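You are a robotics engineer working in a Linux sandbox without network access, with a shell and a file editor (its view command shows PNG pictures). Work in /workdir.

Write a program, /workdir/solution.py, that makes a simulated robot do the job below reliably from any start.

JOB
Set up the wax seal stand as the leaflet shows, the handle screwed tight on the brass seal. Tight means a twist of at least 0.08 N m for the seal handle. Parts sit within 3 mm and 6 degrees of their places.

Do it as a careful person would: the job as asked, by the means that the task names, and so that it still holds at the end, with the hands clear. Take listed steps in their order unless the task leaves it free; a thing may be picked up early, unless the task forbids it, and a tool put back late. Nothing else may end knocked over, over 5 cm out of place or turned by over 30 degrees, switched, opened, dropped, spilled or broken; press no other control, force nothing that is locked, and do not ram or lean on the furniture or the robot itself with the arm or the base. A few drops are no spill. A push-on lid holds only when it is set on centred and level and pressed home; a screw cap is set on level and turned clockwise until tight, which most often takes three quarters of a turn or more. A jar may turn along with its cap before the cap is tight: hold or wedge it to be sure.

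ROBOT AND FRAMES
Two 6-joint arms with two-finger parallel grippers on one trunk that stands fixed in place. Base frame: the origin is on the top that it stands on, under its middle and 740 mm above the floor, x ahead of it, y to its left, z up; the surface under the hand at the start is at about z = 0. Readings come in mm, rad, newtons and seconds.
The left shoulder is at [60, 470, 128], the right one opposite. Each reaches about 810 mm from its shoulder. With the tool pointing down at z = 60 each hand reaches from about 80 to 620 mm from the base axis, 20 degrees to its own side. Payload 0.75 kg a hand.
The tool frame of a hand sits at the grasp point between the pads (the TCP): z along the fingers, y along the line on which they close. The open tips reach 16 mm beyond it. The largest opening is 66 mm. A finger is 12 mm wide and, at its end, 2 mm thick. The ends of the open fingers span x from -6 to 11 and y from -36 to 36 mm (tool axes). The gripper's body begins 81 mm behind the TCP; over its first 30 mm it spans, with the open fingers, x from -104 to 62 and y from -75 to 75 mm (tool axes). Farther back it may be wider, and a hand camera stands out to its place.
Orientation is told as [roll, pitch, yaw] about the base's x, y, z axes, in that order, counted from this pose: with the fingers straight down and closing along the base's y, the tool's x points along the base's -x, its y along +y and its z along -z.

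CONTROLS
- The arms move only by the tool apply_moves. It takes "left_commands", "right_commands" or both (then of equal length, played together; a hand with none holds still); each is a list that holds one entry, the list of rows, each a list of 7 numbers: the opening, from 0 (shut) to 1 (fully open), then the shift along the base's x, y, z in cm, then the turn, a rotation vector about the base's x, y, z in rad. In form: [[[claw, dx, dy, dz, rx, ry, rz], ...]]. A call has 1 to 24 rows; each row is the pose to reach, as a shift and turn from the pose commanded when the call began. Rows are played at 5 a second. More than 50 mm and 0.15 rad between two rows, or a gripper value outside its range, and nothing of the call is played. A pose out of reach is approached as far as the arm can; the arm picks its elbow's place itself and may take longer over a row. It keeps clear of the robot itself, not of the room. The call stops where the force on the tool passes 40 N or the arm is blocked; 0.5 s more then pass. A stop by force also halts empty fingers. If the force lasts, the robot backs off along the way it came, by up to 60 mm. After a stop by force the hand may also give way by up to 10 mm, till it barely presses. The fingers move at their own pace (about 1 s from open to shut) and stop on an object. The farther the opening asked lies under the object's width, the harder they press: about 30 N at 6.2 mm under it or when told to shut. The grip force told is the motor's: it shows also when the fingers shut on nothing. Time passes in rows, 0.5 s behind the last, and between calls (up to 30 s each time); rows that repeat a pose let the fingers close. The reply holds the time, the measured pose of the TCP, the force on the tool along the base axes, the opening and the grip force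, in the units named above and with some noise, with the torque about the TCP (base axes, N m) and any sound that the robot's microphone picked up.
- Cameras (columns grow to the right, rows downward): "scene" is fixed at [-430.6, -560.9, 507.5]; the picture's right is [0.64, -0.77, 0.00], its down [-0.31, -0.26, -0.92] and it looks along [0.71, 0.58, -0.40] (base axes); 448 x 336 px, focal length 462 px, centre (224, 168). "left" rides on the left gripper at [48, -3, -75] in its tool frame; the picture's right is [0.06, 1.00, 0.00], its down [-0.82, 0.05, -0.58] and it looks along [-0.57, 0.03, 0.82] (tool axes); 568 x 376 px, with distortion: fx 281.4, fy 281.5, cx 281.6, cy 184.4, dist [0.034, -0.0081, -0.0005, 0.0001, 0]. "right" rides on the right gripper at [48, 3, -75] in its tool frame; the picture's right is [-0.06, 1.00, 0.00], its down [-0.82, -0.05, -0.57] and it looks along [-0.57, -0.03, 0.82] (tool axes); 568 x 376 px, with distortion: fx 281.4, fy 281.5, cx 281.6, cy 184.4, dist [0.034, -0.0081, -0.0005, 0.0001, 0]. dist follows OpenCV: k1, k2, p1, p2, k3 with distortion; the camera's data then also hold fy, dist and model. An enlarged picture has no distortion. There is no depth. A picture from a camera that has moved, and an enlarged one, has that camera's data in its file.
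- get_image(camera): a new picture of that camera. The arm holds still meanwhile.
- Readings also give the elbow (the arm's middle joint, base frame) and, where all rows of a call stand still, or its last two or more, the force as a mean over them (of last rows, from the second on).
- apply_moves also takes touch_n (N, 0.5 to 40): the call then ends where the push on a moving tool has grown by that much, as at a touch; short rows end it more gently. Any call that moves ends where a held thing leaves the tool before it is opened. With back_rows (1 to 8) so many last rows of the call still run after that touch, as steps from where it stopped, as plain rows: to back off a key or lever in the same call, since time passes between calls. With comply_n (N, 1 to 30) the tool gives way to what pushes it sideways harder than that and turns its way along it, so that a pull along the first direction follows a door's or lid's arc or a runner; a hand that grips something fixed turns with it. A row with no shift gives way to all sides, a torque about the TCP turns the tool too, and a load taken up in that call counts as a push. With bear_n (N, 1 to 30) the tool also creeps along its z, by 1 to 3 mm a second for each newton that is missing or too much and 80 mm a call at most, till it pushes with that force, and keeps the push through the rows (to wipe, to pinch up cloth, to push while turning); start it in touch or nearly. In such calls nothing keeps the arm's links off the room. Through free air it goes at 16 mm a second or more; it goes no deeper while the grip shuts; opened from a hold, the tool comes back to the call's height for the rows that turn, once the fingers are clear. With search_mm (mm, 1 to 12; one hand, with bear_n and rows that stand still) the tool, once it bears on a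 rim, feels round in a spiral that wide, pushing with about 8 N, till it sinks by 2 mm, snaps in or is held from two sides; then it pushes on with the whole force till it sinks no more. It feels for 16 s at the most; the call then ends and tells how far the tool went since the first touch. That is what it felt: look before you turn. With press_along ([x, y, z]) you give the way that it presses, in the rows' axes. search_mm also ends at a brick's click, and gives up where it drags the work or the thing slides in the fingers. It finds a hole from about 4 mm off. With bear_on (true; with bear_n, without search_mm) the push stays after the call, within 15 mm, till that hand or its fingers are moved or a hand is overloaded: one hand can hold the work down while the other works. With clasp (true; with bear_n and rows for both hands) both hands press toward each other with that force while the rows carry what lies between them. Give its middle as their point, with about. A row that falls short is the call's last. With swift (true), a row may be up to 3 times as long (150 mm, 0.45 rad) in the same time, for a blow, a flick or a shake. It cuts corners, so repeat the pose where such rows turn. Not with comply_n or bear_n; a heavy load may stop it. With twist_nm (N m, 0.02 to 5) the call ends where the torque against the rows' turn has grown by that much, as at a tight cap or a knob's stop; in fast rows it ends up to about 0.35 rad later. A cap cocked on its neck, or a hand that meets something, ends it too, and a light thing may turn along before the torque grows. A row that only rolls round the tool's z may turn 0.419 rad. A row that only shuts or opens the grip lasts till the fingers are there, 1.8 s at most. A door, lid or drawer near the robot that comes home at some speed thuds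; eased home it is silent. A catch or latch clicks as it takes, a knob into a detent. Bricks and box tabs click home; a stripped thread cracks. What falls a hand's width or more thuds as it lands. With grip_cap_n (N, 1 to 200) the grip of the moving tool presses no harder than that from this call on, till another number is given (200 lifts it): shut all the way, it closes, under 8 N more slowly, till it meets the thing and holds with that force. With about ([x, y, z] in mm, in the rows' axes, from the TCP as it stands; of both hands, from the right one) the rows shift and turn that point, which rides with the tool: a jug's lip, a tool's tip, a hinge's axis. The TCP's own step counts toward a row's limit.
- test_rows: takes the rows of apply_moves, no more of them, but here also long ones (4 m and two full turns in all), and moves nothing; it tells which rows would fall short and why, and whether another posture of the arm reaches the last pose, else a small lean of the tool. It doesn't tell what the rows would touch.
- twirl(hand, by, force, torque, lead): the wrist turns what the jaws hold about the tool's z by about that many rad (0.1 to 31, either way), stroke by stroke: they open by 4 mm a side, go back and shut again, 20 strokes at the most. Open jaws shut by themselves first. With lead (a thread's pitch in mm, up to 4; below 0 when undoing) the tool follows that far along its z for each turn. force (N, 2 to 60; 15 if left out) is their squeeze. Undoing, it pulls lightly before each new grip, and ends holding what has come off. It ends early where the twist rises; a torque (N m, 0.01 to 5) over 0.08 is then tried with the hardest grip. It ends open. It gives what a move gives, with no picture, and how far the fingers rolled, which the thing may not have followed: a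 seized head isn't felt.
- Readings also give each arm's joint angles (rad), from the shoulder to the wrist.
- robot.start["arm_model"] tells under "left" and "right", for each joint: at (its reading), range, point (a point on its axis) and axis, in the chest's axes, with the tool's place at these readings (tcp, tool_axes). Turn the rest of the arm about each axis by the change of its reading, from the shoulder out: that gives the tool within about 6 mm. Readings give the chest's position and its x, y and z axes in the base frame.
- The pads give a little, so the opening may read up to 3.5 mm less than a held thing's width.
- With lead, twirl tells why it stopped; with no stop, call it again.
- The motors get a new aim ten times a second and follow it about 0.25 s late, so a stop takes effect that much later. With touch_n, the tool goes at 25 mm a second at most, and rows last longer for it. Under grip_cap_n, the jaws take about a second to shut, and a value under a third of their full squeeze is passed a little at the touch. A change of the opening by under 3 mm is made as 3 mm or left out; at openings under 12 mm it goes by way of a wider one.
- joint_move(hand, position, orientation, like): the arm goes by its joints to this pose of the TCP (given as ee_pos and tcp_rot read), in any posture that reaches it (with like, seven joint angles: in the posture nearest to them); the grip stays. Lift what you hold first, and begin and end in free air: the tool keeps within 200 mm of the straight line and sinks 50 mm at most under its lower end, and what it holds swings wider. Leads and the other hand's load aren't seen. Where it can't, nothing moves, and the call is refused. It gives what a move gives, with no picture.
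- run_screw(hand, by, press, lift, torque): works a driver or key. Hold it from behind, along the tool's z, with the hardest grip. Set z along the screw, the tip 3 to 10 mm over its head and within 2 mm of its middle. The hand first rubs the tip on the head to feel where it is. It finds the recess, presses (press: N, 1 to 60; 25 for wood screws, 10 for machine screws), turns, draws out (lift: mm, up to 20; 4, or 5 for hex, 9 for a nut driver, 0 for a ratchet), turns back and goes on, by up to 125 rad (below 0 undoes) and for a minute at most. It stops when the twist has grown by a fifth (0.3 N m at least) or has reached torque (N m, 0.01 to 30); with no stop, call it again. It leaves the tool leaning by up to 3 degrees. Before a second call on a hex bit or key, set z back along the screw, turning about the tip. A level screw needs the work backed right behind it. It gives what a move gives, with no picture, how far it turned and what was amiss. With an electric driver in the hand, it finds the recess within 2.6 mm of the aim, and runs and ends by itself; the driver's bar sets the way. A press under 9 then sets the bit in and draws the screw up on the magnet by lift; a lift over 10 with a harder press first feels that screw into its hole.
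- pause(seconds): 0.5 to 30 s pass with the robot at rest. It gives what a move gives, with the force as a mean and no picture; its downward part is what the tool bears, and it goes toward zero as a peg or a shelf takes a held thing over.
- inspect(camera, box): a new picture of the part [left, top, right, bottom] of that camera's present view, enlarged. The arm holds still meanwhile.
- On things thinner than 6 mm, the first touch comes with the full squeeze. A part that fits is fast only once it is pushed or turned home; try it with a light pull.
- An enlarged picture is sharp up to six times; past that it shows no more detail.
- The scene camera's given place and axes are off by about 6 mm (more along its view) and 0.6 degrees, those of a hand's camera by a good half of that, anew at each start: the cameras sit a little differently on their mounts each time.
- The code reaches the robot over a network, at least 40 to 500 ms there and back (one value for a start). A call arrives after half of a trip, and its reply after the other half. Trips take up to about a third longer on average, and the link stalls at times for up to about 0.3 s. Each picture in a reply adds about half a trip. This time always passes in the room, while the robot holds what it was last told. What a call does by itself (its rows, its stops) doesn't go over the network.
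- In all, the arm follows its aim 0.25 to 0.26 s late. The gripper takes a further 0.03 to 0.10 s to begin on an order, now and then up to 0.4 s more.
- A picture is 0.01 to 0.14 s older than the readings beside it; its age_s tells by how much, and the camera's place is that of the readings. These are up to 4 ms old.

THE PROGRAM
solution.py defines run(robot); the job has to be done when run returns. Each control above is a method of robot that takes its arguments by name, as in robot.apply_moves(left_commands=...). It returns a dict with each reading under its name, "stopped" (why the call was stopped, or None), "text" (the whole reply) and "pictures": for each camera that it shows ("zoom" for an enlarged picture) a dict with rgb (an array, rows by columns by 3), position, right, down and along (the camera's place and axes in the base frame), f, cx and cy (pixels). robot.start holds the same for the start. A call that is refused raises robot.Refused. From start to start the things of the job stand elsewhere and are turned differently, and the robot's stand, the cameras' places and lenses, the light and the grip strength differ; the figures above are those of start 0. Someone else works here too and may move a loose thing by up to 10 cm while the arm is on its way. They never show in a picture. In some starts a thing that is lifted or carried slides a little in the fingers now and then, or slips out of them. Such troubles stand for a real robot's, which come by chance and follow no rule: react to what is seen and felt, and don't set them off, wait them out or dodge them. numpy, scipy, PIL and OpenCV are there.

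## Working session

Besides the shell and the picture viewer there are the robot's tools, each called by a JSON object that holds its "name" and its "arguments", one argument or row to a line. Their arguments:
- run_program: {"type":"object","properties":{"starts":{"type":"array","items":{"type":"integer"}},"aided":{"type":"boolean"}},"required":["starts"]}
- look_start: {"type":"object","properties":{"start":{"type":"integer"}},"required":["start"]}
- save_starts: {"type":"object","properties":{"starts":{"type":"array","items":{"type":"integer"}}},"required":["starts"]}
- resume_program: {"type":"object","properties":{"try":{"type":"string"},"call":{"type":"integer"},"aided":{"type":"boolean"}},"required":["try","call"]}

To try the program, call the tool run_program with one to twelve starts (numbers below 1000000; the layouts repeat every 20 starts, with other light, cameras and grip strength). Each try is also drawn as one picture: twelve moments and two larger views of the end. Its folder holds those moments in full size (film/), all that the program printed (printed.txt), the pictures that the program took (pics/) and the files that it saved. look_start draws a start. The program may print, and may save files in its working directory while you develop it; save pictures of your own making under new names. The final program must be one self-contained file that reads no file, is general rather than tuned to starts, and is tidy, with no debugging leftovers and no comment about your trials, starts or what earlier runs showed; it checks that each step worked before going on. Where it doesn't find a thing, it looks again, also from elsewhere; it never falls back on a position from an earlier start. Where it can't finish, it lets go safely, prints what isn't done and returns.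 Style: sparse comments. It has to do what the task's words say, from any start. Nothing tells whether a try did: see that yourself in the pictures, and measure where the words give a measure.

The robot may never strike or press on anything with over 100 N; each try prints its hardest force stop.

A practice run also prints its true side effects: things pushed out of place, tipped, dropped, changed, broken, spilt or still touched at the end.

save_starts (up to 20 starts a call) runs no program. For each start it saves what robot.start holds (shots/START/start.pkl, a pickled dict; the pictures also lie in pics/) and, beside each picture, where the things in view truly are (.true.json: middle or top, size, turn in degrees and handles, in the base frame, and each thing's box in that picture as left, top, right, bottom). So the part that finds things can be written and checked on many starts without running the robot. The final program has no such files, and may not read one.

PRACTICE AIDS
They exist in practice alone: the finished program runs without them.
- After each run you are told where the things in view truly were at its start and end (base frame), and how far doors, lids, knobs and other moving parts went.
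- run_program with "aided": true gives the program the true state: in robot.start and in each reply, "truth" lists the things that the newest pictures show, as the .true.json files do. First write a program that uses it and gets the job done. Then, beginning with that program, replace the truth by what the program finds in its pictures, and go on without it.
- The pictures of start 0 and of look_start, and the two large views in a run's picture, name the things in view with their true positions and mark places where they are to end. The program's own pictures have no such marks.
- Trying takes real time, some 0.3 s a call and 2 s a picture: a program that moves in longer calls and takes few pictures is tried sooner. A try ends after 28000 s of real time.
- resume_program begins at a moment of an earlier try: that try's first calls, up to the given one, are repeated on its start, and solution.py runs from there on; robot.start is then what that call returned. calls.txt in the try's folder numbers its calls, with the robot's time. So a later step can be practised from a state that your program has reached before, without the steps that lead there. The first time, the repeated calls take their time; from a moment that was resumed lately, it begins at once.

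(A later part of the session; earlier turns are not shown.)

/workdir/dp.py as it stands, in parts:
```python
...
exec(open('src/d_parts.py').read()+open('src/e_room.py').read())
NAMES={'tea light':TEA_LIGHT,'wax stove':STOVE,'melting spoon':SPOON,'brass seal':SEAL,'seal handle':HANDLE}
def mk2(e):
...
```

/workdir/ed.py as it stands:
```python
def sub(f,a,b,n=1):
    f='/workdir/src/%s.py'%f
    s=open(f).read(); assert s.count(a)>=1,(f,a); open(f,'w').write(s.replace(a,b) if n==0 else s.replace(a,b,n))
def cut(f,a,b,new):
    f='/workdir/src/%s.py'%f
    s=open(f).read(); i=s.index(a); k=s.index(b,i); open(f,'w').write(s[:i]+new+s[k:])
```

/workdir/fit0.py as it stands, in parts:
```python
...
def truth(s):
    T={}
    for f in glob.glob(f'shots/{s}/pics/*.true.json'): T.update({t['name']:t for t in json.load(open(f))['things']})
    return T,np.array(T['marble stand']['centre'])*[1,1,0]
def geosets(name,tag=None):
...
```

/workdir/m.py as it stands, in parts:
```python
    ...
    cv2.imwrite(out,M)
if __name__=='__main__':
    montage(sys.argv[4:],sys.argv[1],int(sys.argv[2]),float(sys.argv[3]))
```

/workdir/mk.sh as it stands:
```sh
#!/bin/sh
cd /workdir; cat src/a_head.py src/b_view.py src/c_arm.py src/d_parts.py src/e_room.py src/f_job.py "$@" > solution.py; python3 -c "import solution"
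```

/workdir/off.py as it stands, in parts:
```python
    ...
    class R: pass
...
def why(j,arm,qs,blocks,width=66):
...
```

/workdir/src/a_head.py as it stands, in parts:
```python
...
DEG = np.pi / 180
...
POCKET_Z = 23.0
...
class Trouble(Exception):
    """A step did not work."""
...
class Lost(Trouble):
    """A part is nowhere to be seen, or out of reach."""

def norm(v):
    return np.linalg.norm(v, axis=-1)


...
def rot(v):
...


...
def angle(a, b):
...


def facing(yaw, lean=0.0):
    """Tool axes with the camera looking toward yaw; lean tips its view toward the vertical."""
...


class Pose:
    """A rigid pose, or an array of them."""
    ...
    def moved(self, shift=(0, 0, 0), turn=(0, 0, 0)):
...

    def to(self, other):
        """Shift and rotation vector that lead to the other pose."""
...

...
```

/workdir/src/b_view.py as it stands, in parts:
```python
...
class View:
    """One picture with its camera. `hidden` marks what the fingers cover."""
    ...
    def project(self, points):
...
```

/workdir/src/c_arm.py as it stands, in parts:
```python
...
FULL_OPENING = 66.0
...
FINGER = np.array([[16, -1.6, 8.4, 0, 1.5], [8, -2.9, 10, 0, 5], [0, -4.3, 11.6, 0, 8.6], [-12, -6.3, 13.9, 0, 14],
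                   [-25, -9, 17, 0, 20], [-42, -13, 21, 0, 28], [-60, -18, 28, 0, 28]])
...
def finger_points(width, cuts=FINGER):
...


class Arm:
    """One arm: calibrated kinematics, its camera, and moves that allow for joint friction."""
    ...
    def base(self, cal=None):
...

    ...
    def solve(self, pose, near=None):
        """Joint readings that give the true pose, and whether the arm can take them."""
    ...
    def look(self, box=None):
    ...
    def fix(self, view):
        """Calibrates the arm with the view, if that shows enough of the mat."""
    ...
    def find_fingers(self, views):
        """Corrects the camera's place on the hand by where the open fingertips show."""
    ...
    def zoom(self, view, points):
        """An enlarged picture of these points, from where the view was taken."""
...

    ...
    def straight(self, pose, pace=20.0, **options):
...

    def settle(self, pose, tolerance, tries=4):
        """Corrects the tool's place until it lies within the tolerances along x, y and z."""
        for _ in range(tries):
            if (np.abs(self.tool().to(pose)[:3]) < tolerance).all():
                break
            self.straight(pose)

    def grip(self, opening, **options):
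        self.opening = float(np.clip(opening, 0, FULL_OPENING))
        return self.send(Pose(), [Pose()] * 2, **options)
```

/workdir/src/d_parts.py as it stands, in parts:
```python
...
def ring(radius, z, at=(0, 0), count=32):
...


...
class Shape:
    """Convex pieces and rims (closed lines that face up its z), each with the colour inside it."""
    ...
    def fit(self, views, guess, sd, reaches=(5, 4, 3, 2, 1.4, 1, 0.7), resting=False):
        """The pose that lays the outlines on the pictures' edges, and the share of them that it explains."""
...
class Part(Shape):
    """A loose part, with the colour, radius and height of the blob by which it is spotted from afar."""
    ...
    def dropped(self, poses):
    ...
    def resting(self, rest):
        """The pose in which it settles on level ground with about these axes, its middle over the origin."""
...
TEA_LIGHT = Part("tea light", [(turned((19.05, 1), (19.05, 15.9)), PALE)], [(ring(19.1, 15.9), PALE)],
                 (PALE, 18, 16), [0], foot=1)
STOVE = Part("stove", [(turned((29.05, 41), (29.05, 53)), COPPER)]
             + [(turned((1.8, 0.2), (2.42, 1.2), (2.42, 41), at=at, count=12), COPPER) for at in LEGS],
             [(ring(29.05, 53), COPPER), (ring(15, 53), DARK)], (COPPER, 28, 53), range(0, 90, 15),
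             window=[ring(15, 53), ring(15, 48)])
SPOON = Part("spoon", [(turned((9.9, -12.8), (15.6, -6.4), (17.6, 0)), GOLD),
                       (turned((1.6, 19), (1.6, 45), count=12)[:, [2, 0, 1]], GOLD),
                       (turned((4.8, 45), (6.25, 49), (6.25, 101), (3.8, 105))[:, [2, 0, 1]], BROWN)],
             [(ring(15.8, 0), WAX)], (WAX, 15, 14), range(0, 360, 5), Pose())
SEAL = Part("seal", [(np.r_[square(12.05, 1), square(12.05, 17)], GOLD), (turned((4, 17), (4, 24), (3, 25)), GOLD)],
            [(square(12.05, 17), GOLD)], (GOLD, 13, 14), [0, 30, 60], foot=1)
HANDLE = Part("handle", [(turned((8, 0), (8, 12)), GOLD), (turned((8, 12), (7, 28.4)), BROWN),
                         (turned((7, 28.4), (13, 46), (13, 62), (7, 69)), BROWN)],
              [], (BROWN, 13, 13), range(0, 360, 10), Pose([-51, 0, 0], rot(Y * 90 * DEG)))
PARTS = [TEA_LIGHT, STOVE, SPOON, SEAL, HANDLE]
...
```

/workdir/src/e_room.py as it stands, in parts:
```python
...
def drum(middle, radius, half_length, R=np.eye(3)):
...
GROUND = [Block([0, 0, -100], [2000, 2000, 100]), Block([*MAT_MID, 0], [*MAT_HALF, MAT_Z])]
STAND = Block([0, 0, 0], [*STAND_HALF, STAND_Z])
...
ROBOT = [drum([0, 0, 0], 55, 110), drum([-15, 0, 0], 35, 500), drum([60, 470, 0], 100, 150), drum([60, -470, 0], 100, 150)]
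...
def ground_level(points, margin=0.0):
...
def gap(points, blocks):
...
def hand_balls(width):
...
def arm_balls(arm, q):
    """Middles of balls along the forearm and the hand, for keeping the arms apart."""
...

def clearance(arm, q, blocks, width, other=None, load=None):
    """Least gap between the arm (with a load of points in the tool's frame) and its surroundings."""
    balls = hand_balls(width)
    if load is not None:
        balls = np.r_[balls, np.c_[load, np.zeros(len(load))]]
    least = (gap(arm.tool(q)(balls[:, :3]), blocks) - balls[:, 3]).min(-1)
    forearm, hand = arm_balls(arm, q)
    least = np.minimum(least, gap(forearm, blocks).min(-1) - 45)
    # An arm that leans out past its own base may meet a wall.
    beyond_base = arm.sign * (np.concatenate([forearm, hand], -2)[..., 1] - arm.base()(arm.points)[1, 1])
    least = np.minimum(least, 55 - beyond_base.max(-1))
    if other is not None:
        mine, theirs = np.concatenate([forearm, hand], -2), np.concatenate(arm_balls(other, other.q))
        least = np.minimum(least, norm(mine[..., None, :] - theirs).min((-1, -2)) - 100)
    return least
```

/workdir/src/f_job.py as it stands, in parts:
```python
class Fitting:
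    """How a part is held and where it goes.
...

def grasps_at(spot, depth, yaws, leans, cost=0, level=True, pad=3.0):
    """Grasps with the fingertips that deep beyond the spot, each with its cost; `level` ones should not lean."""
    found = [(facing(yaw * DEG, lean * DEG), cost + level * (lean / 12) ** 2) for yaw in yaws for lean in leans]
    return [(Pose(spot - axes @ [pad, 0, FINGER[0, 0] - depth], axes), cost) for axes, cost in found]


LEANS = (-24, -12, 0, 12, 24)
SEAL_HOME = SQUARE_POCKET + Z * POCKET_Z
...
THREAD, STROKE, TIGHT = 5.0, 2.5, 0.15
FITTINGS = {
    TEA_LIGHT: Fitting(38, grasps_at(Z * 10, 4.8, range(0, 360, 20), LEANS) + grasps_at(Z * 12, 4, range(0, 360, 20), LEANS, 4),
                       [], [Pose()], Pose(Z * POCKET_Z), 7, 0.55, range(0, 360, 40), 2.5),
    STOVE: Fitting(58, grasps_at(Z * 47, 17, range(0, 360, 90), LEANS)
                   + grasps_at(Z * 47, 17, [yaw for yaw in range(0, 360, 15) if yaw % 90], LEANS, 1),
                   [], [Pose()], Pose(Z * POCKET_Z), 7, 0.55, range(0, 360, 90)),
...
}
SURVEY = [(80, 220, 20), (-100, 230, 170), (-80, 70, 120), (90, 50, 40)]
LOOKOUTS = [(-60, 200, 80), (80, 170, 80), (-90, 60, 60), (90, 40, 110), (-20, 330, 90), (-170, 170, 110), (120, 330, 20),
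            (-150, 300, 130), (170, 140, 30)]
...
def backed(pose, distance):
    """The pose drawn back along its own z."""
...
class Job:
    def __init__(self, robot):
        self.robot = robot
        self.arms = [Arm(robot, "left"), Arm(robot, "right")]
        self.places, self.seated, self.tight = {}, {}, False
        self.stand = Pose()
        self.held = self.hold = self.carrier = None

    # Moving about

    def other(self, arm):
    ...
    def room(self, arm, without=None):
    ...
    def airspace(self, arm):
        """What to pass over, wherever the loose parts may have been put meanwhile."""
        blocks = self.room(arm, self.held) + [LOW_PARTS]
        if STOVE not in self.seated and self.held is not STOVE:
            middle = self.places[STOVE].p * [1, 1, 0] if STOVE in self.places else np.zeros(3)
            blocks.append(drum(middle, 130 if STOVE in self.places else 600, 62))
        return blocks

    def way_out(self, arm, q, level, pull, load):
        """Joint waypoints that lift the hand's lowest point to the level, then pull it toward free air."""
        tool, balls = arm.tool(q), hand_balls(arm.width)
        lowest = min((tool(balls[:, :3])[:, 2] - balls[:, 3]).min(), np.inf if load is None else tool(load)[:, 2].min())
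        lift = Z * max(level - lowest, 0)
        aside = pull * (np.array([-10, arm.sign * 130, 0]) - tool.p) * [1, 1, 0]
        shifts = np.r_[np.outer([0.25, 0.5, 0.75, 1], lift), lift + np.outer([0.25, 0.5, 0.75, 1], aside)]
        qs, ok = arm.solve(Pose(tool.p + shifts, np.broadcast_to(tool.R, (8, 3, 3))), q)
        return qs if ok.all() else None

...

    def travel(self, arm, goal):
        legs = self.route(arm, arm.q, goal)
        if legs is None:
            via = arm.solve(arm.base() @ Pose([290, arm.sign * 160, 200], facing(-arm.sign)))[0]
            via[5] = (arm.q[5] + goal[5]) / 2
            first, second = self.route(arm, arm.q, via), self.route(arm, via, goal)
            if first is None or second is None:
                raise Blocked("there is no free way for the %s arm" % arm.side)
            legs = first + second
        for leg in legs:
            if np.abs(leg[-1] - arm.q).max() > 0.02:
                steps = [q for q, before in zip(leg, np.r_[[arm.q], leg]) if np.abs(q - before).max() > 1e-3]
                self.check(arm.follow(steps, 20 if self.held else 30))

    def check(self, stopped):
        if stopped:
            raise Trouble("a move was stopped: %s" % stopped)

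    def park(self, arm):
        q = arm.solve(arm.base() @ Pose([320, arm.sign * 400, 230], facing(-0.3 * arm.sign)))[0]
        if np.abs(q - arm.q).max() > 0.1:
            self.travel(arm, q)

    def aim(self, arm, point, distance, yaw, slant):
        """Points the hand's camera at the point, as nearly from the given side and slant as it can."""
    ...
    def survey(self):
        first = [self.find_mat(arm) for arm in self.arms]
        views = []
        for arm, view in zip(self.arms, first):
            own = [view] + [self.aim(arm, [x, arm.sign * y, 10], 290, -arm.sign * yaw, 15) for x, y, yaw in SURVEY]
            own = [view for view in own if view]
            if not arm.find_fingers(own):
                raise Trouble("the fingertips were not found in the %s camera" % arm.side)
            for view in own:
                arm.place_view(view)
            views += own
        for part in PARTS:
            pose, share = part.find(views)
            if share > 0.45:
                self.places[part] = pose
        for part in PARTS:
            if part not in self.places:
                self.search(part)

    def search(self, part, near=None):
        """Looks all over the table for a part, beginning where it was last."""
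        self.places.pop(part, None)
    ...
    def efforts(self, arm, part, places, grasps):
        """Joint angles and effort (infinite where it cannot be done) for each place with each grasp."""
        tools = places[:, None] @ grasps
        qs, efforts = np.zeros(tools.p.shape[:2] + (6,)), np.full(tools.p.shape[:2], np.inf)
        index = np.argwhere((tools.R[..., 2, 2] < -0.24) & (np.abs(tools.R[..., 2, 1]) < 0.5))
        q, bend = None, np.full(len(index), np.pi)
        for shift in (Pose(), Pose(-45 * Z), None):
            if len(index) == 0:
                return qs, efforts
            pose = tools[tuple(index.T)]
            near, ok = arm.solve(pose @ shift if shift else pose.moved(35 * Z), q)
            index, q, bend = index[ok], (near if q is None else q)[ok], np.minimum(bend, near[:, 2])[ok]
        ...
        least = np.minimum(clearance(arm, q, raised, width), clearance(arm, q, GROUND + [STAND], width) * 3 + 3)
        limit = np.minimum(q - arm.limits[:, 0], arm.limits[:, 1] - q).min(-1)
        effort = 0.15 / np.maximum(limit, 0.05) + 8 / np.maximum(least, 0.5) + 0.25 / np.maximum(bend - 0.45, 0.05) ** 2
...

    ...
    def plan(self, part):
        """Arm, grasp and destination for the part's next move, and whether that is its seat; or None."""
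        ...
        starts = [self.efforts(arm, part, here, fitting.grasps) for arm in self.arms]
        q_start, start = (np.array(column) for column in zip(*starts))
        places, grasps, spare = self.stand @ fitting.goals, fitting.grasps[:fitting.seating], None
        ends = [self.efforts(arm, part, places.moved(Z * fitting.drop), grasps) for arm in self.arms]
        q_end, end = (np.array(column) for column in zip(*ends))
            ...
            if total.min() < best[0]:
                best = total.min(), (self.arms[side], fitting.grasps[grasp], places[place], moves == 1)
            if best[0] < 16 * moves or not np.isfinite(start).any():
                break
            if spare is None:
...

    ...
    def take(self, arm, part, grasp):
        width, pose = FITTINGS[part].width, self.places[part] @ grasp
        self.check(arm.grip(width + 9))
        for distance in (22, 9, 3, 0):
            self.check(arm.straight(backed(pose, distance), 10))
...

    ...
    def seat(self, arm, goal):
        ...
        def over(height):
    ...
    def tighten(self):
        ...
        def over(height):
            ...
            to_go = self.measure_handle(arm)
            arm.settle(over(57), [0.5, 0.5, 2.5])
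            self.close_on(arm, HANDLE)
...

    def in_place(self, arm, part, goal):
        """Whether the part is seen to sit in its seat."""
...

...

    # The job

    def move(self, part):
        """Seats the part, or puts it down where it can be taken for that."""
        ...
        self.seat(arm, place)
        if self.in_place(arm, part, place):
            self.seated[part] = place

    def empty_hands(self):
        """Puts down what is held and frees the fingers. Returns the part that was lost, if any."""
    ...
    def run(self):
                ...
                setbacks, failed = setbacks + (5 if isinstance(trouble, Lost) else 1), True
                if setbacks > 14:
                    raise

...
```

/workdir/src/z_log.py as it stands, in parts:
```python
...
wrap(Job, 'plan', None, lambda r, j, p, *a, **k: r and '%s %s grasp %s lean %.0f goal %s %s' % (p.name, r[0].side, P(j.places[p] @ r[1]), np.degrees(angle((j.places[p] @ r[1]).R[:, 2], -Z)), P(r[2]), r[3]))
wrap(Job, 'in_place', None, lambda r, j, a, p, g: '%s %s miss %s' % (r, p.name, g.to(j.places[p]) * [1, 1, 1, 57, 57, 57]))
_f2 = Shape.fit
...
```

```bash
cd /workdir; cp -r src old/src4; cat > e1.py <<'E'
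from ed import *
cut('e_room','def clearance(','    if other is not None:','''def wall_gap(arm, q):
    """Gap to the furthest that an arm may lean out past its base; the wall is on the right."""
    beyond_base = arm.sign * (np.concatenate(arm_balls(arm, q), -2)[..., 1] - arm.base()(arm.points)[1, 1])
    return (55 if arm.side == "right" else 120) - beyond_base.max(-1)


def clearance(arm, q, blocks, width, other=None, load=None):
    """Least gap between the arm (with a load of points in the tool's frame) and its surroundings."""
    balls = hand_balls(width)
    if load is not None:
        balls = np.r_[balls, np.c_[load, np.zeros(len(load))]]
    forearm, hand = arm_balls(arm, q)
    least = np.min([(gap(arm.tool(q)(balls[:, :3]), blocks) - balls[:, 3]).min(-1),
                    gap(forearm, blocks).min(-1) - 45, wall_gap(arm, q)], axis=0)
''')
cut('f_job','    def way_out(','    def travel(','''    def ways_out(self, arm, q, blocks, load):
        """Joint waypoints that lift the hand and draw it toward free air, each way with its clearance."""
        tool, balls, ways = arm.tool(q), hand_balls(arm.width), []
        lowest = (tool(balls[:, :3])[:, 2] - balls[:, 3]).min()
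        lowest = lowest if load is None else min(lowest, tool(load)[:, 2].min())
        inward, steps = (np.array([-10, arm.sign * 130, 0]) - tool.p) * [1, 1, 0], np.arange(1, 5)[:, None] / 4
        for first, level, pull in WAYS_OUT:
            lift, end = Z * max(first - lowest, 0), Z * max(level - lowest, 0) + pull * inward
            shifts = np.r_[steps * lift, lift + steps * (end - lift)]
            qs, ok = arm.solve(Pose(tool.p + shifts, np.broadcast_to(tool.R, (8, 3, 3))), q)
            if ok.all():
                ways.append((qs, clearance(arm, qs[3:], blocks, arm.width, self.other(arm), load).min()))
        return [way for way in ways if way[1] > 2]

    def route(self, arm, start, goal):
        """Legs of joint waypoints that lift the hand, swing it over and lower it, or None."""
        load = self.hold(self.held.points[::3]) if self.held and arm is self.carrier else None
        blocks, best = self.airspace(arm), (0, None)
        outs, backs = (self.ways_out(arm, q, blocks, load) for q in (start, goal))
        for i, k in sorted(np.ndindex(len(outs), len(backs)), key=lambda pair: sum(pair) + max(pair)):
            (out, first), (back, last) = outs[i], backs[k]
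            if min(first, last) > best[0] + 2:
                swing = clearance(arm, np.linspace(out[-1], back[-1], 30), blocks, arm.width, self.other(arm), load)
                least = min(first, last, swing.min())
                if least > best[0] + 2:
                    best = least, [out, back[-1:], np.r_[back[::-1], [goal]]]
                if least > 9:
                    break
        return best[1]

''')
sub('f_job','SURVEY = ','''# Height of the first lift, height in the end, and share of the way toward free air.
WAYS_OUT = [(0, 0, 0), (47, 47, 0), (60, 60, 0), (74, 74, 0), (100, 100, 0), (47, 74, 0.4), (74, 74, 0.4), (130, 130, 0),
            (47, 105, 0.7), (105, 105, 0.4), (105, 105, 0.9), (150, 150, 0.6)]
SURVEY = ''')
cut('f_job','        q, bend = None, np.full','        limit = np.minimum(q','''        q, (bend, wall) = None, np.full((2, len(index)), np.inf)
        for shift in (Pose(), Pose(-45 * Z), None):
            if len(index) == 0:
                return qs, efforts
            pose = tools[tuple(index.T)]
            near, ok = arm.solve(pose @ shift if shift else pose.moved(45 * Z), q)
            index, q = index[ok], (near if q is None else q)[ok]
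            bend, wall = np.minimum(bend, near[:, 2])[ok], np.minimum(wall, wall_gap(arm, near))[ok]
        blocks, width = self.room(arm, part), min(FITTINGS[part].width + 8, FULL_OPENING)
        raised = [block for block in blocks if block not in GROUND + [STAND]]
        least = np.min([clearance(arm, q, raised, width), clearance(arm, q, GROUND + [STAND], width) * 3 + 3, wall - 4], axis=0)
''')
E
python3 e1.py; cat > t1.py <<'E'
from off import *
for run,part in (('025_start7',HANDLE),('025_start8',SPOON)):
    j=load(run); j.seated={p:j.places[p] for p in j.seated}
    t=time.time(); arm,grasp,place,final=j.plan(part); t1=time.time()
    g=j.places[part]@grasp
    goal,ok=arm.solve(backed(g,45)); print(run,arm.side,'goal',goal,ok,np.degrees(angle(g.R[:,2],-Z)),place.p,final)
    print(j.route(arm,arm.q,goal) is not None, t1-t,time.time()-t1)
E
python3 t1.py
```

```text
025_start7 right goal [ 2.16 -0.28  2.62 -0.72  1.08  2.09] True 35.48206464536896 [  20. -200.    8.] False
False 1.2001826763153076 0.06740236282348633
025_start8 left goal [ 1.2  -0.4   2.52  0.09  0.99 -0.29] True 2.717706981211151 [ 0.   0.  82.3] True
True 0.05796098709106445 0.0711209774017334
```

```bash
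cd /workdir; cat > t1.py <<'E'
from off import *
for run,part in (('025_start7',HANDLE),):
    j=load(run); j.seated={p:j.places[p] for p in j.seated}
    arm,grasp,place,final=j.plan(part)
    g=j.places[part]@grasp; print(j.places[part].p,j.places[part].R[:,2],g.p,g.R[:,2])
    goal,ok=arm.solve(backed(g,45)); blocks=j.airspace(arm)
    why(j,arm,[arm.q,goal],blocks)
    for q in (arm.q,goal): print([(w[1].round(),arm.tool(w[0][-1]).p.round()) for w in j.ways_out(arm,q,blocks,None)])
    o=j.ways_out(arm,arm.q,blocks,None)[0][0][-1]; b=j.ways_out(arm,goal,blocks,None)
    if b: why(j,arm,np.linspace(o,b[0][0][-1],6),blocks)
E
python3 t1.py
```

```text
[ -58.14 -211.61   16.02] [-0.92 -0.38  0.08] [-108.8  -232.71   26.9 ] [ 0.54  0.22 -0.81]
[ 0.26 -0.29  1.87 -0.01  1.57 -0.15] [ 125. -373.  230.] hand 51 blk [353.   0.  70.] ball [ -92.    0. -120.   42.] | fore 224 [353.   0.  70.] | elbow 48 | other 592
[ 2.16 -0.28  2.62 -0.72  1.08  2.09] [-133. -243.   64.] hand -6 blk [-134. -444.    0.] ball [ -6. -58. -95.  36.] | fore 87 [-134. -444.    0.] | elbow 32 | other 566
[(np.float64(47.0), array([ 125., -373.,  230.])), (np.float64(47.0), array([ 125., -373.,  230.])), (np.float64(47.0), array([ 125., -373.,  230.])), (np.float64(47.0), array([ 125., -373.,  230.])), (np.float64(47.0), array([ 125., -373.,  230.])), (np.float64(35.0), array([  71., -276.,  230.])), (np.float64(35.0), array([  71., -276.,  230.])), (np.float64(47.0), array([ 125., -373.,  230.])), (np.float64(35.0), array([  31., -203.,  230.])), (np.float64(35.0), array([  71., -276.,  230.])), (np.float64(35.0), array([   4., -154.,  230.])), (np.float64(35.0), array([  44., -227.,  230.]))]
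[]
```

```bash
cd /workdir; cat > e1.py <<'E'
from ed import *
cut('e_room','def wall_gap(','    if other is not None:','''def clearance(arm, q, blocks, width, other=None, load=None):
    """Least gap between the arm (with a load of points in the tool's frame) and its surroundings."""
    balls = hand_balls(width)
    if load is not None:
        balls = np.r_[balls, np.c_[load, np.zeros(len(load))]]
    forearm, hand = arm_balls(arm, q)
    mine = np.concatenate([forearm, hand], -2)
    beyond_base = arm.sign * (mine[..., 1] - arm.base()(arm.points)[1, 1])
    least = np.min([(gap(arm.tool(q)(balls[:, :3]), blocks) - balls[:, 3]).min(-1),
                    gap(forearm, blocks).min(-1) - 45, ELBOW_ROOM[arm.side] - beyond_base.max(-1)], axis=0)
''')
sub('e_room','''        mine, theirs = np.concatenate([forearm, hand], -2), np.concatenate(arm_balls(other, other.q))
''','''        theirs = np.concatenate(arm_balls(other, other.q))
''')
cut('e_room','ROBOT = ','LOW_PARTS','''ROBOT = [drum([0, 0, 0], 55, 110), drum([-15, 0, 0], 35, 500)]
ROBOT += [drum([60, y, 0], radius, height) for y in (470, -470) for radius, height in ((105, 40), (75, 170))]
# How far an arm may lean out past its own base; there is a wall on the right.
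ELBOW_ROOM = {"left": 120, "right": 55}
''')
cut('f_job','        q, (bend, wall) = None','        limit = np.minimum(q','''        blocks, width = self.room(arm, part), min(FITTINGS[part].width + 8, FULL_OPENING)
        raised = [block for block in blocks if block not in GROUND + [STAND]]
        q, (bend, least) = None, np.full((2, len(index)), np.inf)
        for back, lift in ((0, 0), (45, 0), (0, 45)):
            near, ok = arm.solve(backed(tools[tuple(index.T)], back).moved(Z * lift), q)
            if not ok.any():
                return qs, efforts
            index, q, near = index[ok], (near if q is None else q)[ok], near[ok]
            bend = np.minimum(bend[ok], near[:, 2])
            least = np.minimum(least[ok], clearance(arm, near, raised, width) - 0.08 * (back + lift))
        least = np.minimum(least, clearance(arm, q, GROUND + [STAND], width) * 3 + 3)
''')
sub('f_job','''        blocks, width = self.room(arm, part), min(''','''        if len(index) == 0:
            return qs, efforts
        blocks, width = self.room(arm, part), min(''')
E
python3 e1.py; cat > t1.py <<'E'
from off import *
for run,part in (('025_start7',HANDLE),('025_start8',SPOON)):
    j=load(run); j.seated={p:j.places[p] for p in j.seated}
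    t=time.time(); arm,grasp,place,final=j.plan(part); t1=time.time()
    g=j.places[part]@grasp
    goal,ok=arm.solve(backed(g,45)); print(run,arm.side,'goal',goal,ok,np.degrees(angle(g.R[:,2],-Z)),place.p,final)
    print(j.route(arm,arm.q,goal) is not None, t1-t,time.time()-t1)
E
python3 t1.py; cat fake.py | head -60; head -c 700 shots/7/pics/000_scene.true.json
```

```text
025_start7 right goal [ 2.32 -0.16  2.63 -0.8   1.15 -0.81] True 43.48206464536896 [ -40. -160.    8.] False
True 3.1453990936279297 0.09279036521911621
025_start8 left goal [ 1.2  -0.4   2.52  0.09  0.99 -0.29] True 2.717706981211151 [ 0.   0.  82.3] True
True 0.12675094604492188 0.0931391716003418
# offline: plan from the true places of a saved start
import sys,pickle,time,numpy as np
exec(''.join(open('src/%s.py'%n).read() for n in 'a_head b_view c_arm d_parts e_room f_job'.split()))
np.set_printoptions(suppress=True,linewidth=200,precision=1)
class R: pass
r=R(); r.start=pickle.load(open('shots/0/start.pkl','rb'))
j=Job(r)
for a in j.arms: a.cal[18:21]=[-193,73,0]
j.places={TEA_LIGHT:Pose([86,44,8]),STOVE:Pose([121.8,-120,8]),SPOON:Pose([24.9,282.5,13],rot(Z*-22*DEG)),SEAL:Pose([-92,-117,8])}
for p in list(j.places):
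    t=time.time(); a,g,pl,f=j.plan(p); print(p.name,a.side,f,pl.p,'%.1f'%(time.time()-t)); j.places[p]=FITTINGS[p].goal
for yaw in range(0,360,45):
    j.places[HANDLE]=Pose([-60,-170,8],rot(Z*yaw*DEG))@HANDLE.resting(HANDLE.lying)
    t=time.time(); a,g,pl,f=j.plan(HANDLE); print(yaw,a.side,f,pl.p,'tilt %.0f lean %.0f -> %.0f'%(tilt(pl)/DEG,angle((j.places[HANDLE]@g).R[:,2],-Z)/DEG,angle((pl@g).R[:,2],-Z)/DEG),a.solve(j.places[HANDLE]@g)[0],a.solve(pl@g)[0],'%.1f'%(time.time()-t))
j.places[HANDLE]=pl; a,g,pl,f=j.plan(HANDLE); print(a.side,f,pl.p)
{"time_s": 0.0, "things": [{"name": "tea light", "centre": [265.0, 135.0, 15.0], "size": [38.0, 38.0, 14.0], "yaw": 14.0, "tilt": 0, "foot_top_z": [8.0, 23.0], "box": [142, 238, 163, 255]}, {"name": "wax stove", "centre": [310.0, 57.0, 35.0], "size": [58.0, 58.0, 53.0], "yaw": 27.0, "tilt": 0, "foot_top_z": [8.0, 61.0], "box": [131, 199, 161, 234]}, {"name": "melting spoon", "centre": [106.0, 125.0, 15.0], "size": [122.0, 35.0, 20.0], "yaw": -86.0, "tilt": 4, "foot_top_z": [1.0, 30.0], "box": [226, 235, 248, 277]}, {"name": "brass seal", "centre": [124.0, -55.0, 21.0], "size": [24.0, 24.0, 25.0], "yaw": 166.0, "tilt": 0, "foot_top_z": [8.0, 33.0], "box": [238, 203, 253, 217]}, {"name": "seal
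```

```bash
cd /workdir; cat > e1.py <<'E'
from ed import *
cut('c_arm','    def settle(','    def grip(','''    def settle(self, pose, tolerance, tries=4):
        """Corrects the tool's place until it lies within the tolerances along x, y and z."""
        for _ in range(tries):
            before = self.tool().p
            miss = pose.p - before
            if (np.abs(miss) < tolerance).all():
                break
            self.check(self.straight(pose))
            if miss[2] < -1.5 and self.tool().p[2] - before[2] > miss[2] / 4 and self.force[2] > 16:
                self.straight(self.tool().moved(-2 * miss))
                raise Trouble("the fingers met something")

''')
sub('c_arm','self.check(self.straight(pose))','check(self.straight(pose))')
sub('a_head','def norm(v):','''def check(stopped):
    if stopped:
        raise Trouble("a move was stopped: %s" % stopped)


def norm(v):''')
cut('f_job','    def check(self','    def park(','')
sub('f_job','self.check(','check(',0)
sub('f_job','''        check(arm.grip(width + 9))
''','''        tips = pose(np.concatenate(finger_points(min(width + 9, FULL_OPENING))))
        pose = pose.moved(Z * max((ground_level(tips) + 0.5 - tips[:, 2]).max(), 0))
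        check(arm.grip(width + 9))
''')
cut('f_job','    def in_place(','    # The job','''    def in_place(self, arm, part, goal, yaws):
        """Whether the part is seen to sit in its seat. In doubt, views from more sides are added."""
        views = []
        for yaw in yaws:
            view = arm.fix(arm.look()) if yaw is None else self.aim(arm, goal(part.middle[None])[0], 170, yaw, 35)
            if view is None:
                continue
            views += [view, arm.zoom(view, goal(part.points))]
            seated = part.fit(views, goal, [0.5, 0.5, 0.5, 0.01, 0.01, 0.02], (2, 1.4, 1, 0.7))
            guesses = goal, goal.moved(Z * FITTINGS[part].entry)
            other = max((part.fit(views, guess, [4, 4, 4, 0.15, 0.15, 0.1]) for guess in guesses), key=lambda fit: fit[1])
            self.places[part], share = other if other[1] > seated[1] + 0.08 else seated
            miss = goal.to(self.places[part])
            if share > 0.2 and norm(miss[:3]) < 2.5 and norm(miss[3:5]) < 4 * DEG:
                return True
        return False

    def review(self):
        """Looks at the topmost seated parts again, and takes those that have moved for loose."""
        for arm, stack in zip(self.arms, ((SPOON, STOVE, TEA_LIGHT), (HANDLE, SEAL))):
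            for part in [part for part in stack if part in self.seated]:
                if self.in_place(arm, part, self.places[part] if part is HANDLE else self.seated[part], (0, 70, -70)):
                    break
                del self.seated[part]
                self.tight &= part is not HANDLE

''')
sub('f_job','if self.in_place(arm, part, place):','if self.in_place(arm, part, place, (None, 0, 70, -70)):')
sub('f_job','''        self.held = self.hold = self.carrier = None
''','''        self.held = self.hold = self.carrier = None
        self.failures = {part: np.zeros((2, 1, len(FITTINGS[part].costs))) for part in PARTS}
        self.choice = None
''')
sub('f_job','''        q_start, start = (np.array(column) for column in zip(*starts))
''','''        q_start, start = (np.array(column) for column in zip(*starts))
        start += 5 * self.failures[part]
''')
sub('f_job','''places[place], moves == 1)
''','''places[place], moves == 1)
                self.choice = part, (side, 0, grasp)
''')
sub('f_job','''                if setbacks > 14:
''','''                if self.choice:
                    self.failures[self.choice[0]][self.choice[1]] += 1
                if setbacks > 14:
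''')
cut('f_job','''            own = [view for view in own if view]''','''            for view in own:''','''            more = (self.aim(arm, [x, arm.sign * y, 10], 290, -arm.sign * yaw, 15) for x, y, yaw in LOOKOUTS[::-1])
            own = [view for view in own if view]
            while not arm.find_fingers(own):
                own.append(next(filter(None, more), None))
                if own[-1] is None:
                    raise Trouble("the fingertips were not found in the %s camera" % arm.side)
''')
sub('f_job','''            if part not in self.places:
                self.search(part)

    def search''','''            if part not in self.places:
                with suppress(Lost):
                    self.search(part)

    def search''')
sub('f_job','''            arm.settle(over(57)''','''            if stroke > 6 and to_go > THREAD - 0.5:
                del self.seated[HANDLE]
                raise Trouble("the handle's thread did not catch")
            arm.settle(over(57)''')
sub('z_log',"lambda r, j, a, p, g: '%s %s miss","lambda r, j, a, p, g, y: '%s %s miss")
E
python3 e1.py; ./mk.sh src/z_log.py
cat > sim.py <<'E'
# offline dry run of the planning, without physics or pictures
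from off import *
import json
rng=np.random.default_rng(0)
def follow(a,path,*x,**k):
    a.q=np.array(path[-1],float); a.n+=1
def grip(a,o,**k):
    a.opening=float(np.clip(o,0,66)); a.width=a.opening if o else FITTINGS[J.cur].width
class V: fixed=True
Arm.follow=follow; Arm.grip=grip; Arm.look=lambda a,b=None:V(); Arm.fix=lambda a,v:v; Arm.zoom=lambda a,v,p:v
Job.notice=lambda j,v:False; Part.follow=lambda p,v,g,*a,**k:(g,1); Job.check_hold=lambda j,a,f=False:None
Shape.fit=lambda s,v,g,*a,**k:(g,1 if a[0][0]<1 else 0)
def search(j,part,near=None):
    j.searches+=1
    if j.searches>3: raise Lost('no plan for '+part.name)
Job.search=search
def tighten(j): j.tight=True
Job.tighten=tighten
NM={'tea light':TEA_LIGHT,'wax stove':STOVE,'melting spoon':SPOON,'brass seal':SEAL,'seal handle':HANDLE}
def make(s):
    class R: pass
    r=R(); r.start=pickle.load(open('shots/%d/start.pkl'%s,'rb')); j=Job(r); T={}
    for c in ('left','right','scene'):
        for t in json.load(open('shots/%d/pics/000_%s.true.json'%(s,c)))['things']: T[t['name']]=t
    o=np.array(T['marble stand']['centre'])*[1,1,0]
    for a in j.arms: a.cal[18:21]=-o; a.n=0
    for n,p in NM.items():
        t=T.get(n,dict(centre=o+[-60,170,0],yaw=0)); j.places[p]=put(p,(np.array(t['centre'])-o)[:2],t['yaw']+180*(p is SPOON and 0),p.lying or Pose())
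    j.searches=0
    return j
def put(p,xy,yaw,rest):
    return p.dropped(Pose([*xy,0],rot(Z*yaw*DEG))@p.resting(rest))
def play(j,parts=PARTS):
    global J; J=j; out=''
    for a in j.arms: j.park(a)
    for p in parts:
        j.cur=p; out+=' '+p.name[:3]+':'
        for k in range(8):
            try:
                j.move(p); out+=j.carrier.side[0].upper() if p in j.seated else j.carrier.side[0]
                if p in j.seated: break
            except Lost as e: return out+' LOST '+str(e),False
            except Trouble as e:
                out+='(%s)'%str(e)[9:20]; j.failures[j.choice[0]][j.choice[1]]+=1
                try: j.empty_hands()
                except Trouble as e: return out+' STUCK '+str(e),False
        else: return out+' FAIL',False
    return out,True
if __name__=='__main__':
    for s in map(int,sys.argv[1:]):
        t=time.time(); print(s,play(make(s))[0],'%.0f'%(time.time()-t),flush=True)
E
(OMP_NUM_THREADS=1 python3 sim.py 0 1 2 3 4 5 6 7 8 9 > v/s1.txt 2>&1 & OMP_NUM_THREADS=1 python3 sim.py 10 11 12 13 14 15 16 17 18 19 > v/s2.txt 2>&1; wait); cat v/s1.txt v/s2.txt
```

```text
0  tea:R sto:R spo:L sea:R han:rR 13
1  tea:L sto:L spo:L sea:R han:rR 12
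2  tea:L sto:R spo:L sea:R han:rR 11
3  tea:L sto:R spo:L sea:R han:rR 15
4  tea:L sto:R spo:lL sea:R han:rR 15
5  tea:L sto:R spo:L sea:R han:rR 9
6  tea:L sto:L spo:L sea:L han: LOST no plan for handle 10
7  tea:L sto:L spo:R sea:R han:rR 11
8  tea:L sto:L spo:L sea:R han:rR 13
9  tea:L sto:R spo:L sea:R han:rrR 15
10  tea:L sto:R spo:L sea:R han: LOST no plan for handle 9
11  tea:R sto:R spo:L sea:L han:rR 14
12  tea:L sto:R spo:L sea:R han: LOST no plan for handle 7
13  tea:L sto:R spo:L sea:R han:rR 11
14  tea:L sto:R spo:L sea:R han:rrR 19
15  tea:R sto:L spo:L sea:R han:rR 18
16  tea:L sto:R spo:L sea:R han:rR 17
17  tea:L sto:R spo:L sea:R han:llR 21
18  tea:L sto:R spo:L sea:R han:rR 10
19  tea:L sto:R spo:L sea:R han:rR 9
```

```bash
cd /workdir; cat > t1.py <<'E'
from sim import *
import sim
for s in range(20):
    j=make(s); print(s,'base',-j.arms[0].cal[18:20],' '.join('%s(%d,%d|%d)'%(p.name[:3],*q.p[:2],np.degrees(np.arctan2(*(q.R[1::-1,2] if p is HANDLE else q.R[1::-1,0])))) for p,q in j.places.items()))
E
python3 t1.py
```

```text
0 base [195. -75.] tea(86,44|124) sto(122,-120|-108) spo(106,248|158) sea(-92,-117|160) han(-12,-168|135)
1 base [245.  25.] tea(89,160|-46) sto(112,10|-45) spo(-118,191|7) sea(-113,-256|-123) han(15,-157|-179)
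2 base [195.  25.] tea(111,65|148) sto(106,-135|121) spo(-79,202|25) sea(-88,-245|28) han(83,-265|94)
3 base [195.  25.] tea(95,-17|-75) sto(86,-163|162) spo(3,218|13) sea(-70,-210|-173) han(104,-223|-89)
4 base [245. -25.] tea(11,184|-71) sto(112,-172|124) spo(-116,235|-74) sea(-94,-217|65) han(-49,-166|-178)
5 base [245. -75.] tea(82,146|165) sto(114,17|161) spo(-3,217|180) sea(-13,-136|-25) han(36,-233|-84)
6 base [245.  25.] tea(99,113|166) sto(122,0|-9) spo(60,250|161) sea(-93,99|175) han(-82,-66|66)
7 base [195. -25.] tea(70,160|13) sto(115,82|27) spo(-92,193|-86) sea(-71,-30|166) han(-124,-229|7)
8 base [195.  25.] tea(16,205|-34) sto(100,4|-71) spo(-78,283|-84) sea(-71,-70|139) han(-80,-189|-64)
9 base [195. -25.] tea(95,216|78) sto(136,-29|-1) spo(-34,235|-77) sea(-3,-218|115) han(34,-243|0)
10 base [195.  25.] tea(38,208|-117) sto(104,-87|71) spo(-152,193|38) sea(76,-257|-155) han(-112,-121|65)
11 base [245. -25.] tea(124,-67|-29) sto(96,-196|-157) spo(68,240|5) sea(-83,138|-104) han(-37,-159|-27)
12 base [245. -25.] tea(100,161|127) sto(91,-135|177) spo(-54,286|-85) sea(-75,2|79) han(-72,-169|-109)
13 base [295.  25.] tea(107,155|-72) sto(9,-172|40) spo(-55,177|87) sea(-41,-275|74) han(-81,-148|-126)
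14 base [195.  25.] tea(103,72|177) sto(103,-111|-18) spo(-79,241|-125) sea(-78,-158|106) han(-148,-261|-123)
15 base [195.  25.] tea(102,-83|-164) sto(119,75|66) spo(-77,210|-18) sea(19,-274|-68) han(-51,-236|111)
16 base [245.  25.] tea(100,63|-19) sto(17,-176|156) spo(-2,324|-85) sea(-98,-212|-3) han(100,-204|-96)
17 base [195. -25.] tea(143,30|94) sto(99,-50|-167) spo(-150,234|-17) sea(-20,-127|-17) han(-94,170|0)
18 base [295. -75.] tea(127,202|-105) sto(122,-216|-27) spo(4,156|-179) sea(-4,-170|4) han(17,-315|-138)
19 base [245. -25.] tea(129,26|173) sto(27,-187|-146) spo(11,236|165) sea(-98,-138|148) han(154,-237|-166)
```

```bash
cd /workdir; cat > t1.py <<'E'
from sim import *
for s in (6,10,12):
    j=make(s); p=HANDLE
    for x in PARTS[:4]: j.places[x]=FITTINGS[x].goal; j.seated[x]=j.places[x]
    f=FITTINGS[p]; here=Pose.stack([j.places[p]]); print(s,j.places[p].p,j.places[p].R[:,2])
    for arm in j.arms:
        e=j.efforts(arm,p,here,f.grasps)[1][0]; print(arm.side,e[f.seating:])
    arm=j.arms[1]; blocks=j.room(arm,p)
    for g in range(f.seating,len(f.costs)):
        t=j.places[p]@f.grasps[g]
        if t.R[2,2]<-.9:
            q,ok=arm.solve(t); print(ok,end=' '); why(j,arm,[q],blocks[2:],34)
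E
python3 t1.py | cut -c1-170
```

```text
6 [-82.41 -66.58  16.12] [0.39 0.92 0.1 ]
left [inf inf inf inf inf inf inf inf inf inf inf inf inf inf inf inf inf inf inf inf]
right [inf inf inf inf inf inf inf inf inf inf inf inf inf inf inf inf inf inf inf inf]
True [ 1.35  0.39  1.79 -0.14  0.55  0.28] [-61. -17.  28.] hand -1 blk [0. 0. 0.] ball [ -2.9 -22.    8.    0. ] | fore 118 [-260.  -25.    0.] | elbow 219 | other 252
True [ 1.33  0.48  1.59 -0.04  0.87  0.19] [-61. -16.  28.] hand -1 blk [0. 0. 0.] ball [  3.65 -25.6    0.     0.  ] | fore 111 [-260.  -25.    0.] | elbow 240 | other 2
True [1.32 0.6  1.35 0.   1.18 0.15] [-60. -14.  28.] hand -5 blk [ 0.  0. 50.] ball [-13. -45. -42.   0.] | fore 111 [-260.  -25.    0.] | elbow 267 | other 216
True [1.31 0.76 1.08 0.03 1.5  0.13] [-60. -13.  27.] hand -11 blk [ 0.  0. 50.] ball [-13. -45. -42.   0.] | fore 119 [-260.  -25.    0.] | elbow 297 | other 211
True [1.3  0.86 0.92 0.04 1.67 0.13] [-60. -13.  27.] hand -16 blk [ 0. 75. 82.] ball [ -92.    0. -120.   42.] | fore 111 [ 0.  0. 76.] | elbow 311 | other 207
True [1.3  0.98 0.72 0.05 1.86 0.13] [-59. -12.  26.] hand -30 blk [ 0. 75. 82.] ball [ -92.    0. -120.   42.] | fore 95 [ 0.  0. 76.] | elbow 326 | other 193
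10 [-112.96 -121.34   16.12] [0.4  0.91 0.1 ]
left [inf inf inf inf inf inf inf inf inf inf inf inf inf inf inf inf inf inf inf inf]
right [inf inf inf inf inf inf inf inf inf inf inf inf inf inf inf inf inf inf inf inf]
True [ 1.54  0.22  2.07 -0.33  0.49  0.66] [-91. -72.  28.] hand -23 blk [-195.  -25.    0.] ball [ -6.  58. -95.  36.] | fore 116 [-210.  -25.    0.] | elbow 178 | other
True [ 1.5   0.29  1.9  -0.1   0.76  0.42] [-90. -71.  28.] hand -23 blk [-195.  -25.    0.] ball [ -6.  58. -95.  36.] | fore 94 [-210.  -25.    0.] | elbow 198 | other 
True [1.47 0.4  1.71 0.   1.03 0.31] [-90. -70.  28.] hand -23 blk [-195.  -25.    0.] ball [ -6.  58. -95.  36.] | fore 77 [-210.  -25.    0.] | elbow 225 | other 138
True [1.44 0.52 1.51 0.06 1.3  0.26] [-89. -68.  27.] hand -24 blk [-195.  -25.    0.] ball [ -6.  58. -95.  36.] | fore 67 [-210.  -25.    0.] | elbow 255 | other 134
True [1.43 0.59 1.41 0.08 1.44 0.25] [-89. -68.  27.] hand -22 blk [-195.  -25.    0.] ball [ -6.  58. -95.  36.] | fore 66 [-210.  -25.    0.] | elbow 270 | other 129
True [1.41 0.67 1.31 0.11 1.57 0.24] [-89. -68.  26.] hand -17 blk [-195.  -25.    0.] ball [ -6.  58. -95.  36.] | fore 68 [-210.  -25.    0.] | elbow 285 | other 118
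12 [ -72.83 -169.56   16.12] [-0.32 -0.94  0.1 ]
left [inf inf inf inf inf inf inf inf inf inf inf inf inf inf inf inf inf inf inf inf]
right [inf inf inf inf inf inf inf inf inf inf inf inf inf inf inf inf inf inf inf inf]
False [ 1.19  0.15  2.16 -0.02  1.24  3.1 ] [ -90. -221.   28.] hand 27 blk [ -28. -218.    9.] ball [ 13.9  31.  -12.    0. ] | fore 155 [-185. -445.    0.] | elbow 152 
False [ 1.18  0.01  2.3  -0.01  1.03  3.09] [ -91. -222.   28.] hand 30 blk [ -28. -218.    9.] ball [ 13.9  31.  -12.    0. ] | fore 139 [-185. -445.    0.] | elbow 114 
False [ 1.17 -0.12  2.44  0.    0.81  3.07] [ -91. -223.   28.] hand 32 blk [ -28. -218.    9.] ball [11.6 25.6  0.   0. ] | fore 111 [-185. -445.    0.] | elbow 76 | oth
False [ 1.16 -0.24  2.59  0.03  0.58  3.03] [ -92. -224.   27.] hand 8 blk [-185. -445.    0.] ball [ -92.    0. -120.   42.] | fore 82 [-185. -445.    0.] | elbow 41 | o
False [ 1.15 -0.3   2.67  0.07  0.46  2.99] [ -92. -225.   27.] hand -2 blk [-185. -445.    0.] ball [ -92.    0. -120.   42.] | fore 68 [-185. -445.    0.] | elbow 27 | 
True [ 1.13 -0.34  2.74  0.13  0.32  2.92] [ -92. -225.   26.] hand -11 blk [-185. -445.    0.] ball [ -92.    0. -120.   42.] | fore 55 [-185. -445.    0.] | elbow 15 | 
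```

```bash
cd /workdir; cat > t1.py <<'E'
from off import *
ims=[]
for s in (0,5,13,7):
    st=pickle.load(open('shots/%d/start.pkl'%s,'rb')); v=View(st['pictures']['scene']); im=cv2.resize(v.rgb[...,::-1].astype('u1'),None,fx=3,fy=3,interpolation=cv2.INTER_CUBIC)
    for r,z,x in ((48,0,0),(48,36,0),(36,70,0),(30,110,-5),(25,200,-30)):
        for u in v.project(ring(r,z,(x,0),48)): cv2.circle(im,tuple((u*3+1).round().astype(int)),1,(0,255,0),-1)
    c=(v.project(np.array([[0,0,90.]]))[0]*3).astype(int); im=cv2.copyMakeBorder(im,300,300,300,300,0); ims.append(im[c[1]+300-220:c[1]+300+220,c[0]+300-170:c[0]+300+170])
cv2.imwrite('v/a.png',np.hstack(ims))
E
python3 t1.py
```

```text
(no output)
```

View /workdir/v/a.png

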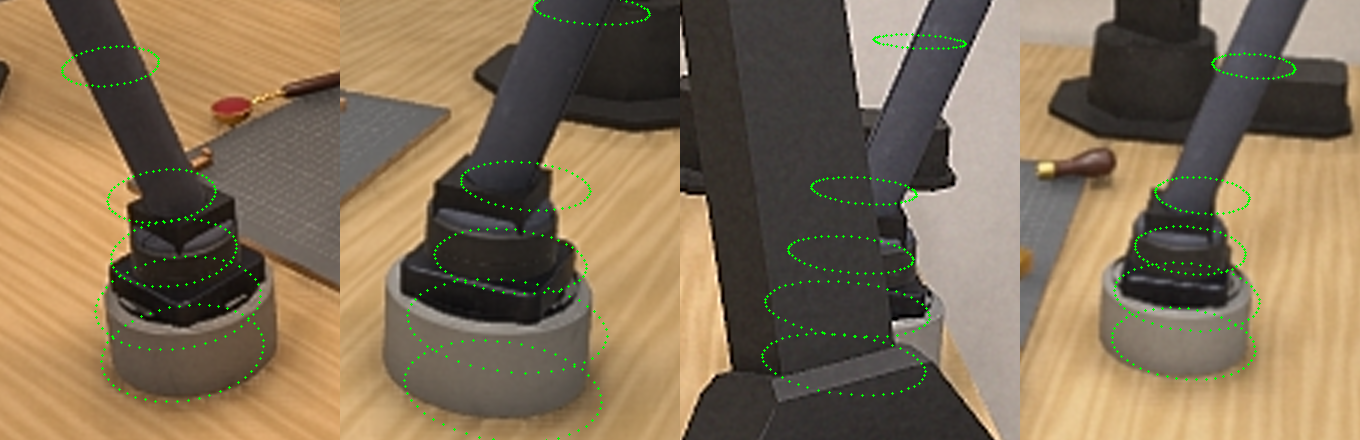

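```bash
cd /workdir; cat > e1.py <<'E'
from ed import *
sub('e_room','drum([0, 0, 0], 55, 110), ','drum([8, 0, 0], 52, 58), drum([8, 0, 0], 36, 120), ')
cut('f_job','FITTINGS = {','# Height of the first','''AROUND, SQUARELY = range(0, 360, 20), range(0, 360, 90)
FITTINGS = {
    TEA_LIGHT: Fitting(
        38, grasps_at(Z * 10, 4.8, AROUND, LEANS) + grasps_at(Z * 12, 4, AROUND, LEANS, 4), [],
        [Pose()], Pose(Z * POCKET_Z), 7, 0.55, range(0, 360, 40), 2.5),
    STOVE: Fitting(
        58, grasps_at(Z * 47, 17, SQUARELY, LEANS) + grasps_at(Z * 47, 17, [a for a in range(0, 360, 15) if a % 90], LEANS, 1), [],
        [Pose()], Pose(Z * POCKET_Z), 7, 0.55, SQUARELY),
    SPOON: Fitting(
        12.5, [grasp for x, cost in ((56, 0), (50, 1), (63, 2), (94, 8))
               for grasp in grasps_at(X * x, 6, [180], range(-30, 31, 6), cost)],
        [grasp for x in (56, 70, 82, 95) for roll in (0, -18, 18)
         for grasp in grasps_at(X * x, 6 - abs(roll) / 7, [0, 180], LEANS, x / 20, roll=roll)],
        [Pose()], Pose([0, 0, 82.3], rot(Z * 90 * DEG)), 11, 0.7, [0]),
    SEAL: Fitting(
        24, grasps_at(Z * 10, 5.3, SQUARELY, LEANS) + grasps_at(Z * 12, 4, SQUARELY, LEANS, 6), [],
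        [Pose()], Pose(SEAL_HOME), 7, 0.5, SQUARELY, 3),
    HANDLE: Fitting(
        26, grasps_at(Z * 54, 14, range(0, 360, 30), [0], pad=0),
        grasps_at(Z * 54, 10, [0, 180], [-108, -96, -84, -72, -66, -60, -54, -48, -42, 50, 72, 90, 108], level=False)
        + grasps_at(Z * 54, 6, [-20, 20, 160, 200], [-108, -90, -72, -54, 72, 90, 108], 2, level=False),
        [Pose(), HANDLE.lying], Pose(SEAL_HOME + Z * (17 + THREAD)), 3, 0.6, range(0, 360, 30)),
}
''')
cut('f_job','def grasps_at(','LEANS = ','''def grasps_at(spot, depth, yaws, leans, cost=0, level=True, pad=3.0, roll=0):
    """Grasps with the fingertips that deep beyond the spot, each with its cost; `level` ones should not lean."""
    found = [(rot(X * roll * DEG) @ facing(yaw * DEG, lean * DEG), cost + level * (lean / 12) ** 2)
             for yaw in yaws for lean in leans]
    return [(Pose(spot - axes @ [pad, 0, FINGER[0, 0] - depth], axes), cost) for axes, cost in found]


''')
E
python3 e1.py; sed -i "s/t\['yaw'\]+180\*(p is SPOON and 0)/t['yaw']+180*(p in (SPOON,HANDLE))/" sim.py
cat > cov.py <<'E'
from sim import *
import sim
seed=int(sys.argv[1]); rng=np.random.default_rng(seed); N=int(sys.argv[2]); names=sys.argv[3].split(',')
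for p in [p for p in PARTS if p.name[:3] in names]:
  good=0; moves=0
  for n in range(N):
    s=int(rng.integers(20)); j=make(s); k=PARTS.index(p)
    for x in PARTS[:k]: j.places[x]=FITTINGS[x].goal; j.seated[x]=j.places[x]
    p0=j.places[p](p.middle[None])[0]
    while True:
        a=rng.uniform(0,6.3); xy=p0[:2]+rng.uniform(0,100)*np.array([np.cos(a),np.sin(a)]); yaw=rng.uniform(0,360)
        q=put(p,xy,yaw,p.lying or Pose()); blocks=[b for b in j.room(j.arms[0],p) if b not in GROUND]
        if gap(q(p.body),blocks).min()>10 and xy[0]<150 and xy[0]-j.arms[0].cal[18]>40: break
    j.places[p]=q; t=time.time(); out,ok=play(j,[p]); good+=ok; moves+=len(out)-5
    if not ok or '(' in out: print(s,'base',-j.arms[0].cal[18:20],'at',xy.round(),round(yaw),'gap %.0f'%gap(q(p.body),blocks).min(),out[:70],'%.0f'%(time.time()-t),flush=True)
  print('==',p.name,good,'/',N)
E
export OMP_NUM_THREADS=1; (python3 cov.py 1 40 han > v/s1.txt 2>&1 & python3 cov.py 2 40 tea,sto,spo,sea > v/s2.txt 2>&1; wait); cat v/s1.txt v/s2.txt
```

```text
== handle 40 / 40
== tea light 40 / 40
== stove 40 / 40
== spoon 40 / 40
== seal 40 / 40
```

```bash
cd /workdir; export OMP_NUM_THREADS=1; (python3 sim.py 0 1 2 3 4 5 6 7 8 9 > v/s1.txt 2>&1 & python3 sim.py 10 11 12 13 14 15 16 17 18 19 > v/s2.txt 2>&1; wait); cat v/s1.txt v/s2.txt | sed 's/ [a-z]*:/ /g' | tr '\n' '|'; ./mk.sh src/z_log.py
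```

```text
0  R R L R rR 14|1  L L L R rR 16|2  L R L R rR 17|3  L R L R rR 18|4  L R L R rR 17|5  L R L R rR 14|6  L L L L rR 16|7  L L L R rR 11|8  L L L R rR 10|9  L R L R rR 14|10  L R L R rR 18|11  R R L L rR 18|12  L R L R rR 16|13  L R L R rR 15|14  L R L R rR 17|15  R L L R rR 16|16  L R L R rR 15|17  L R L R lR 13|18  L R L R rR 8|19  L R L R rrR 23|
```

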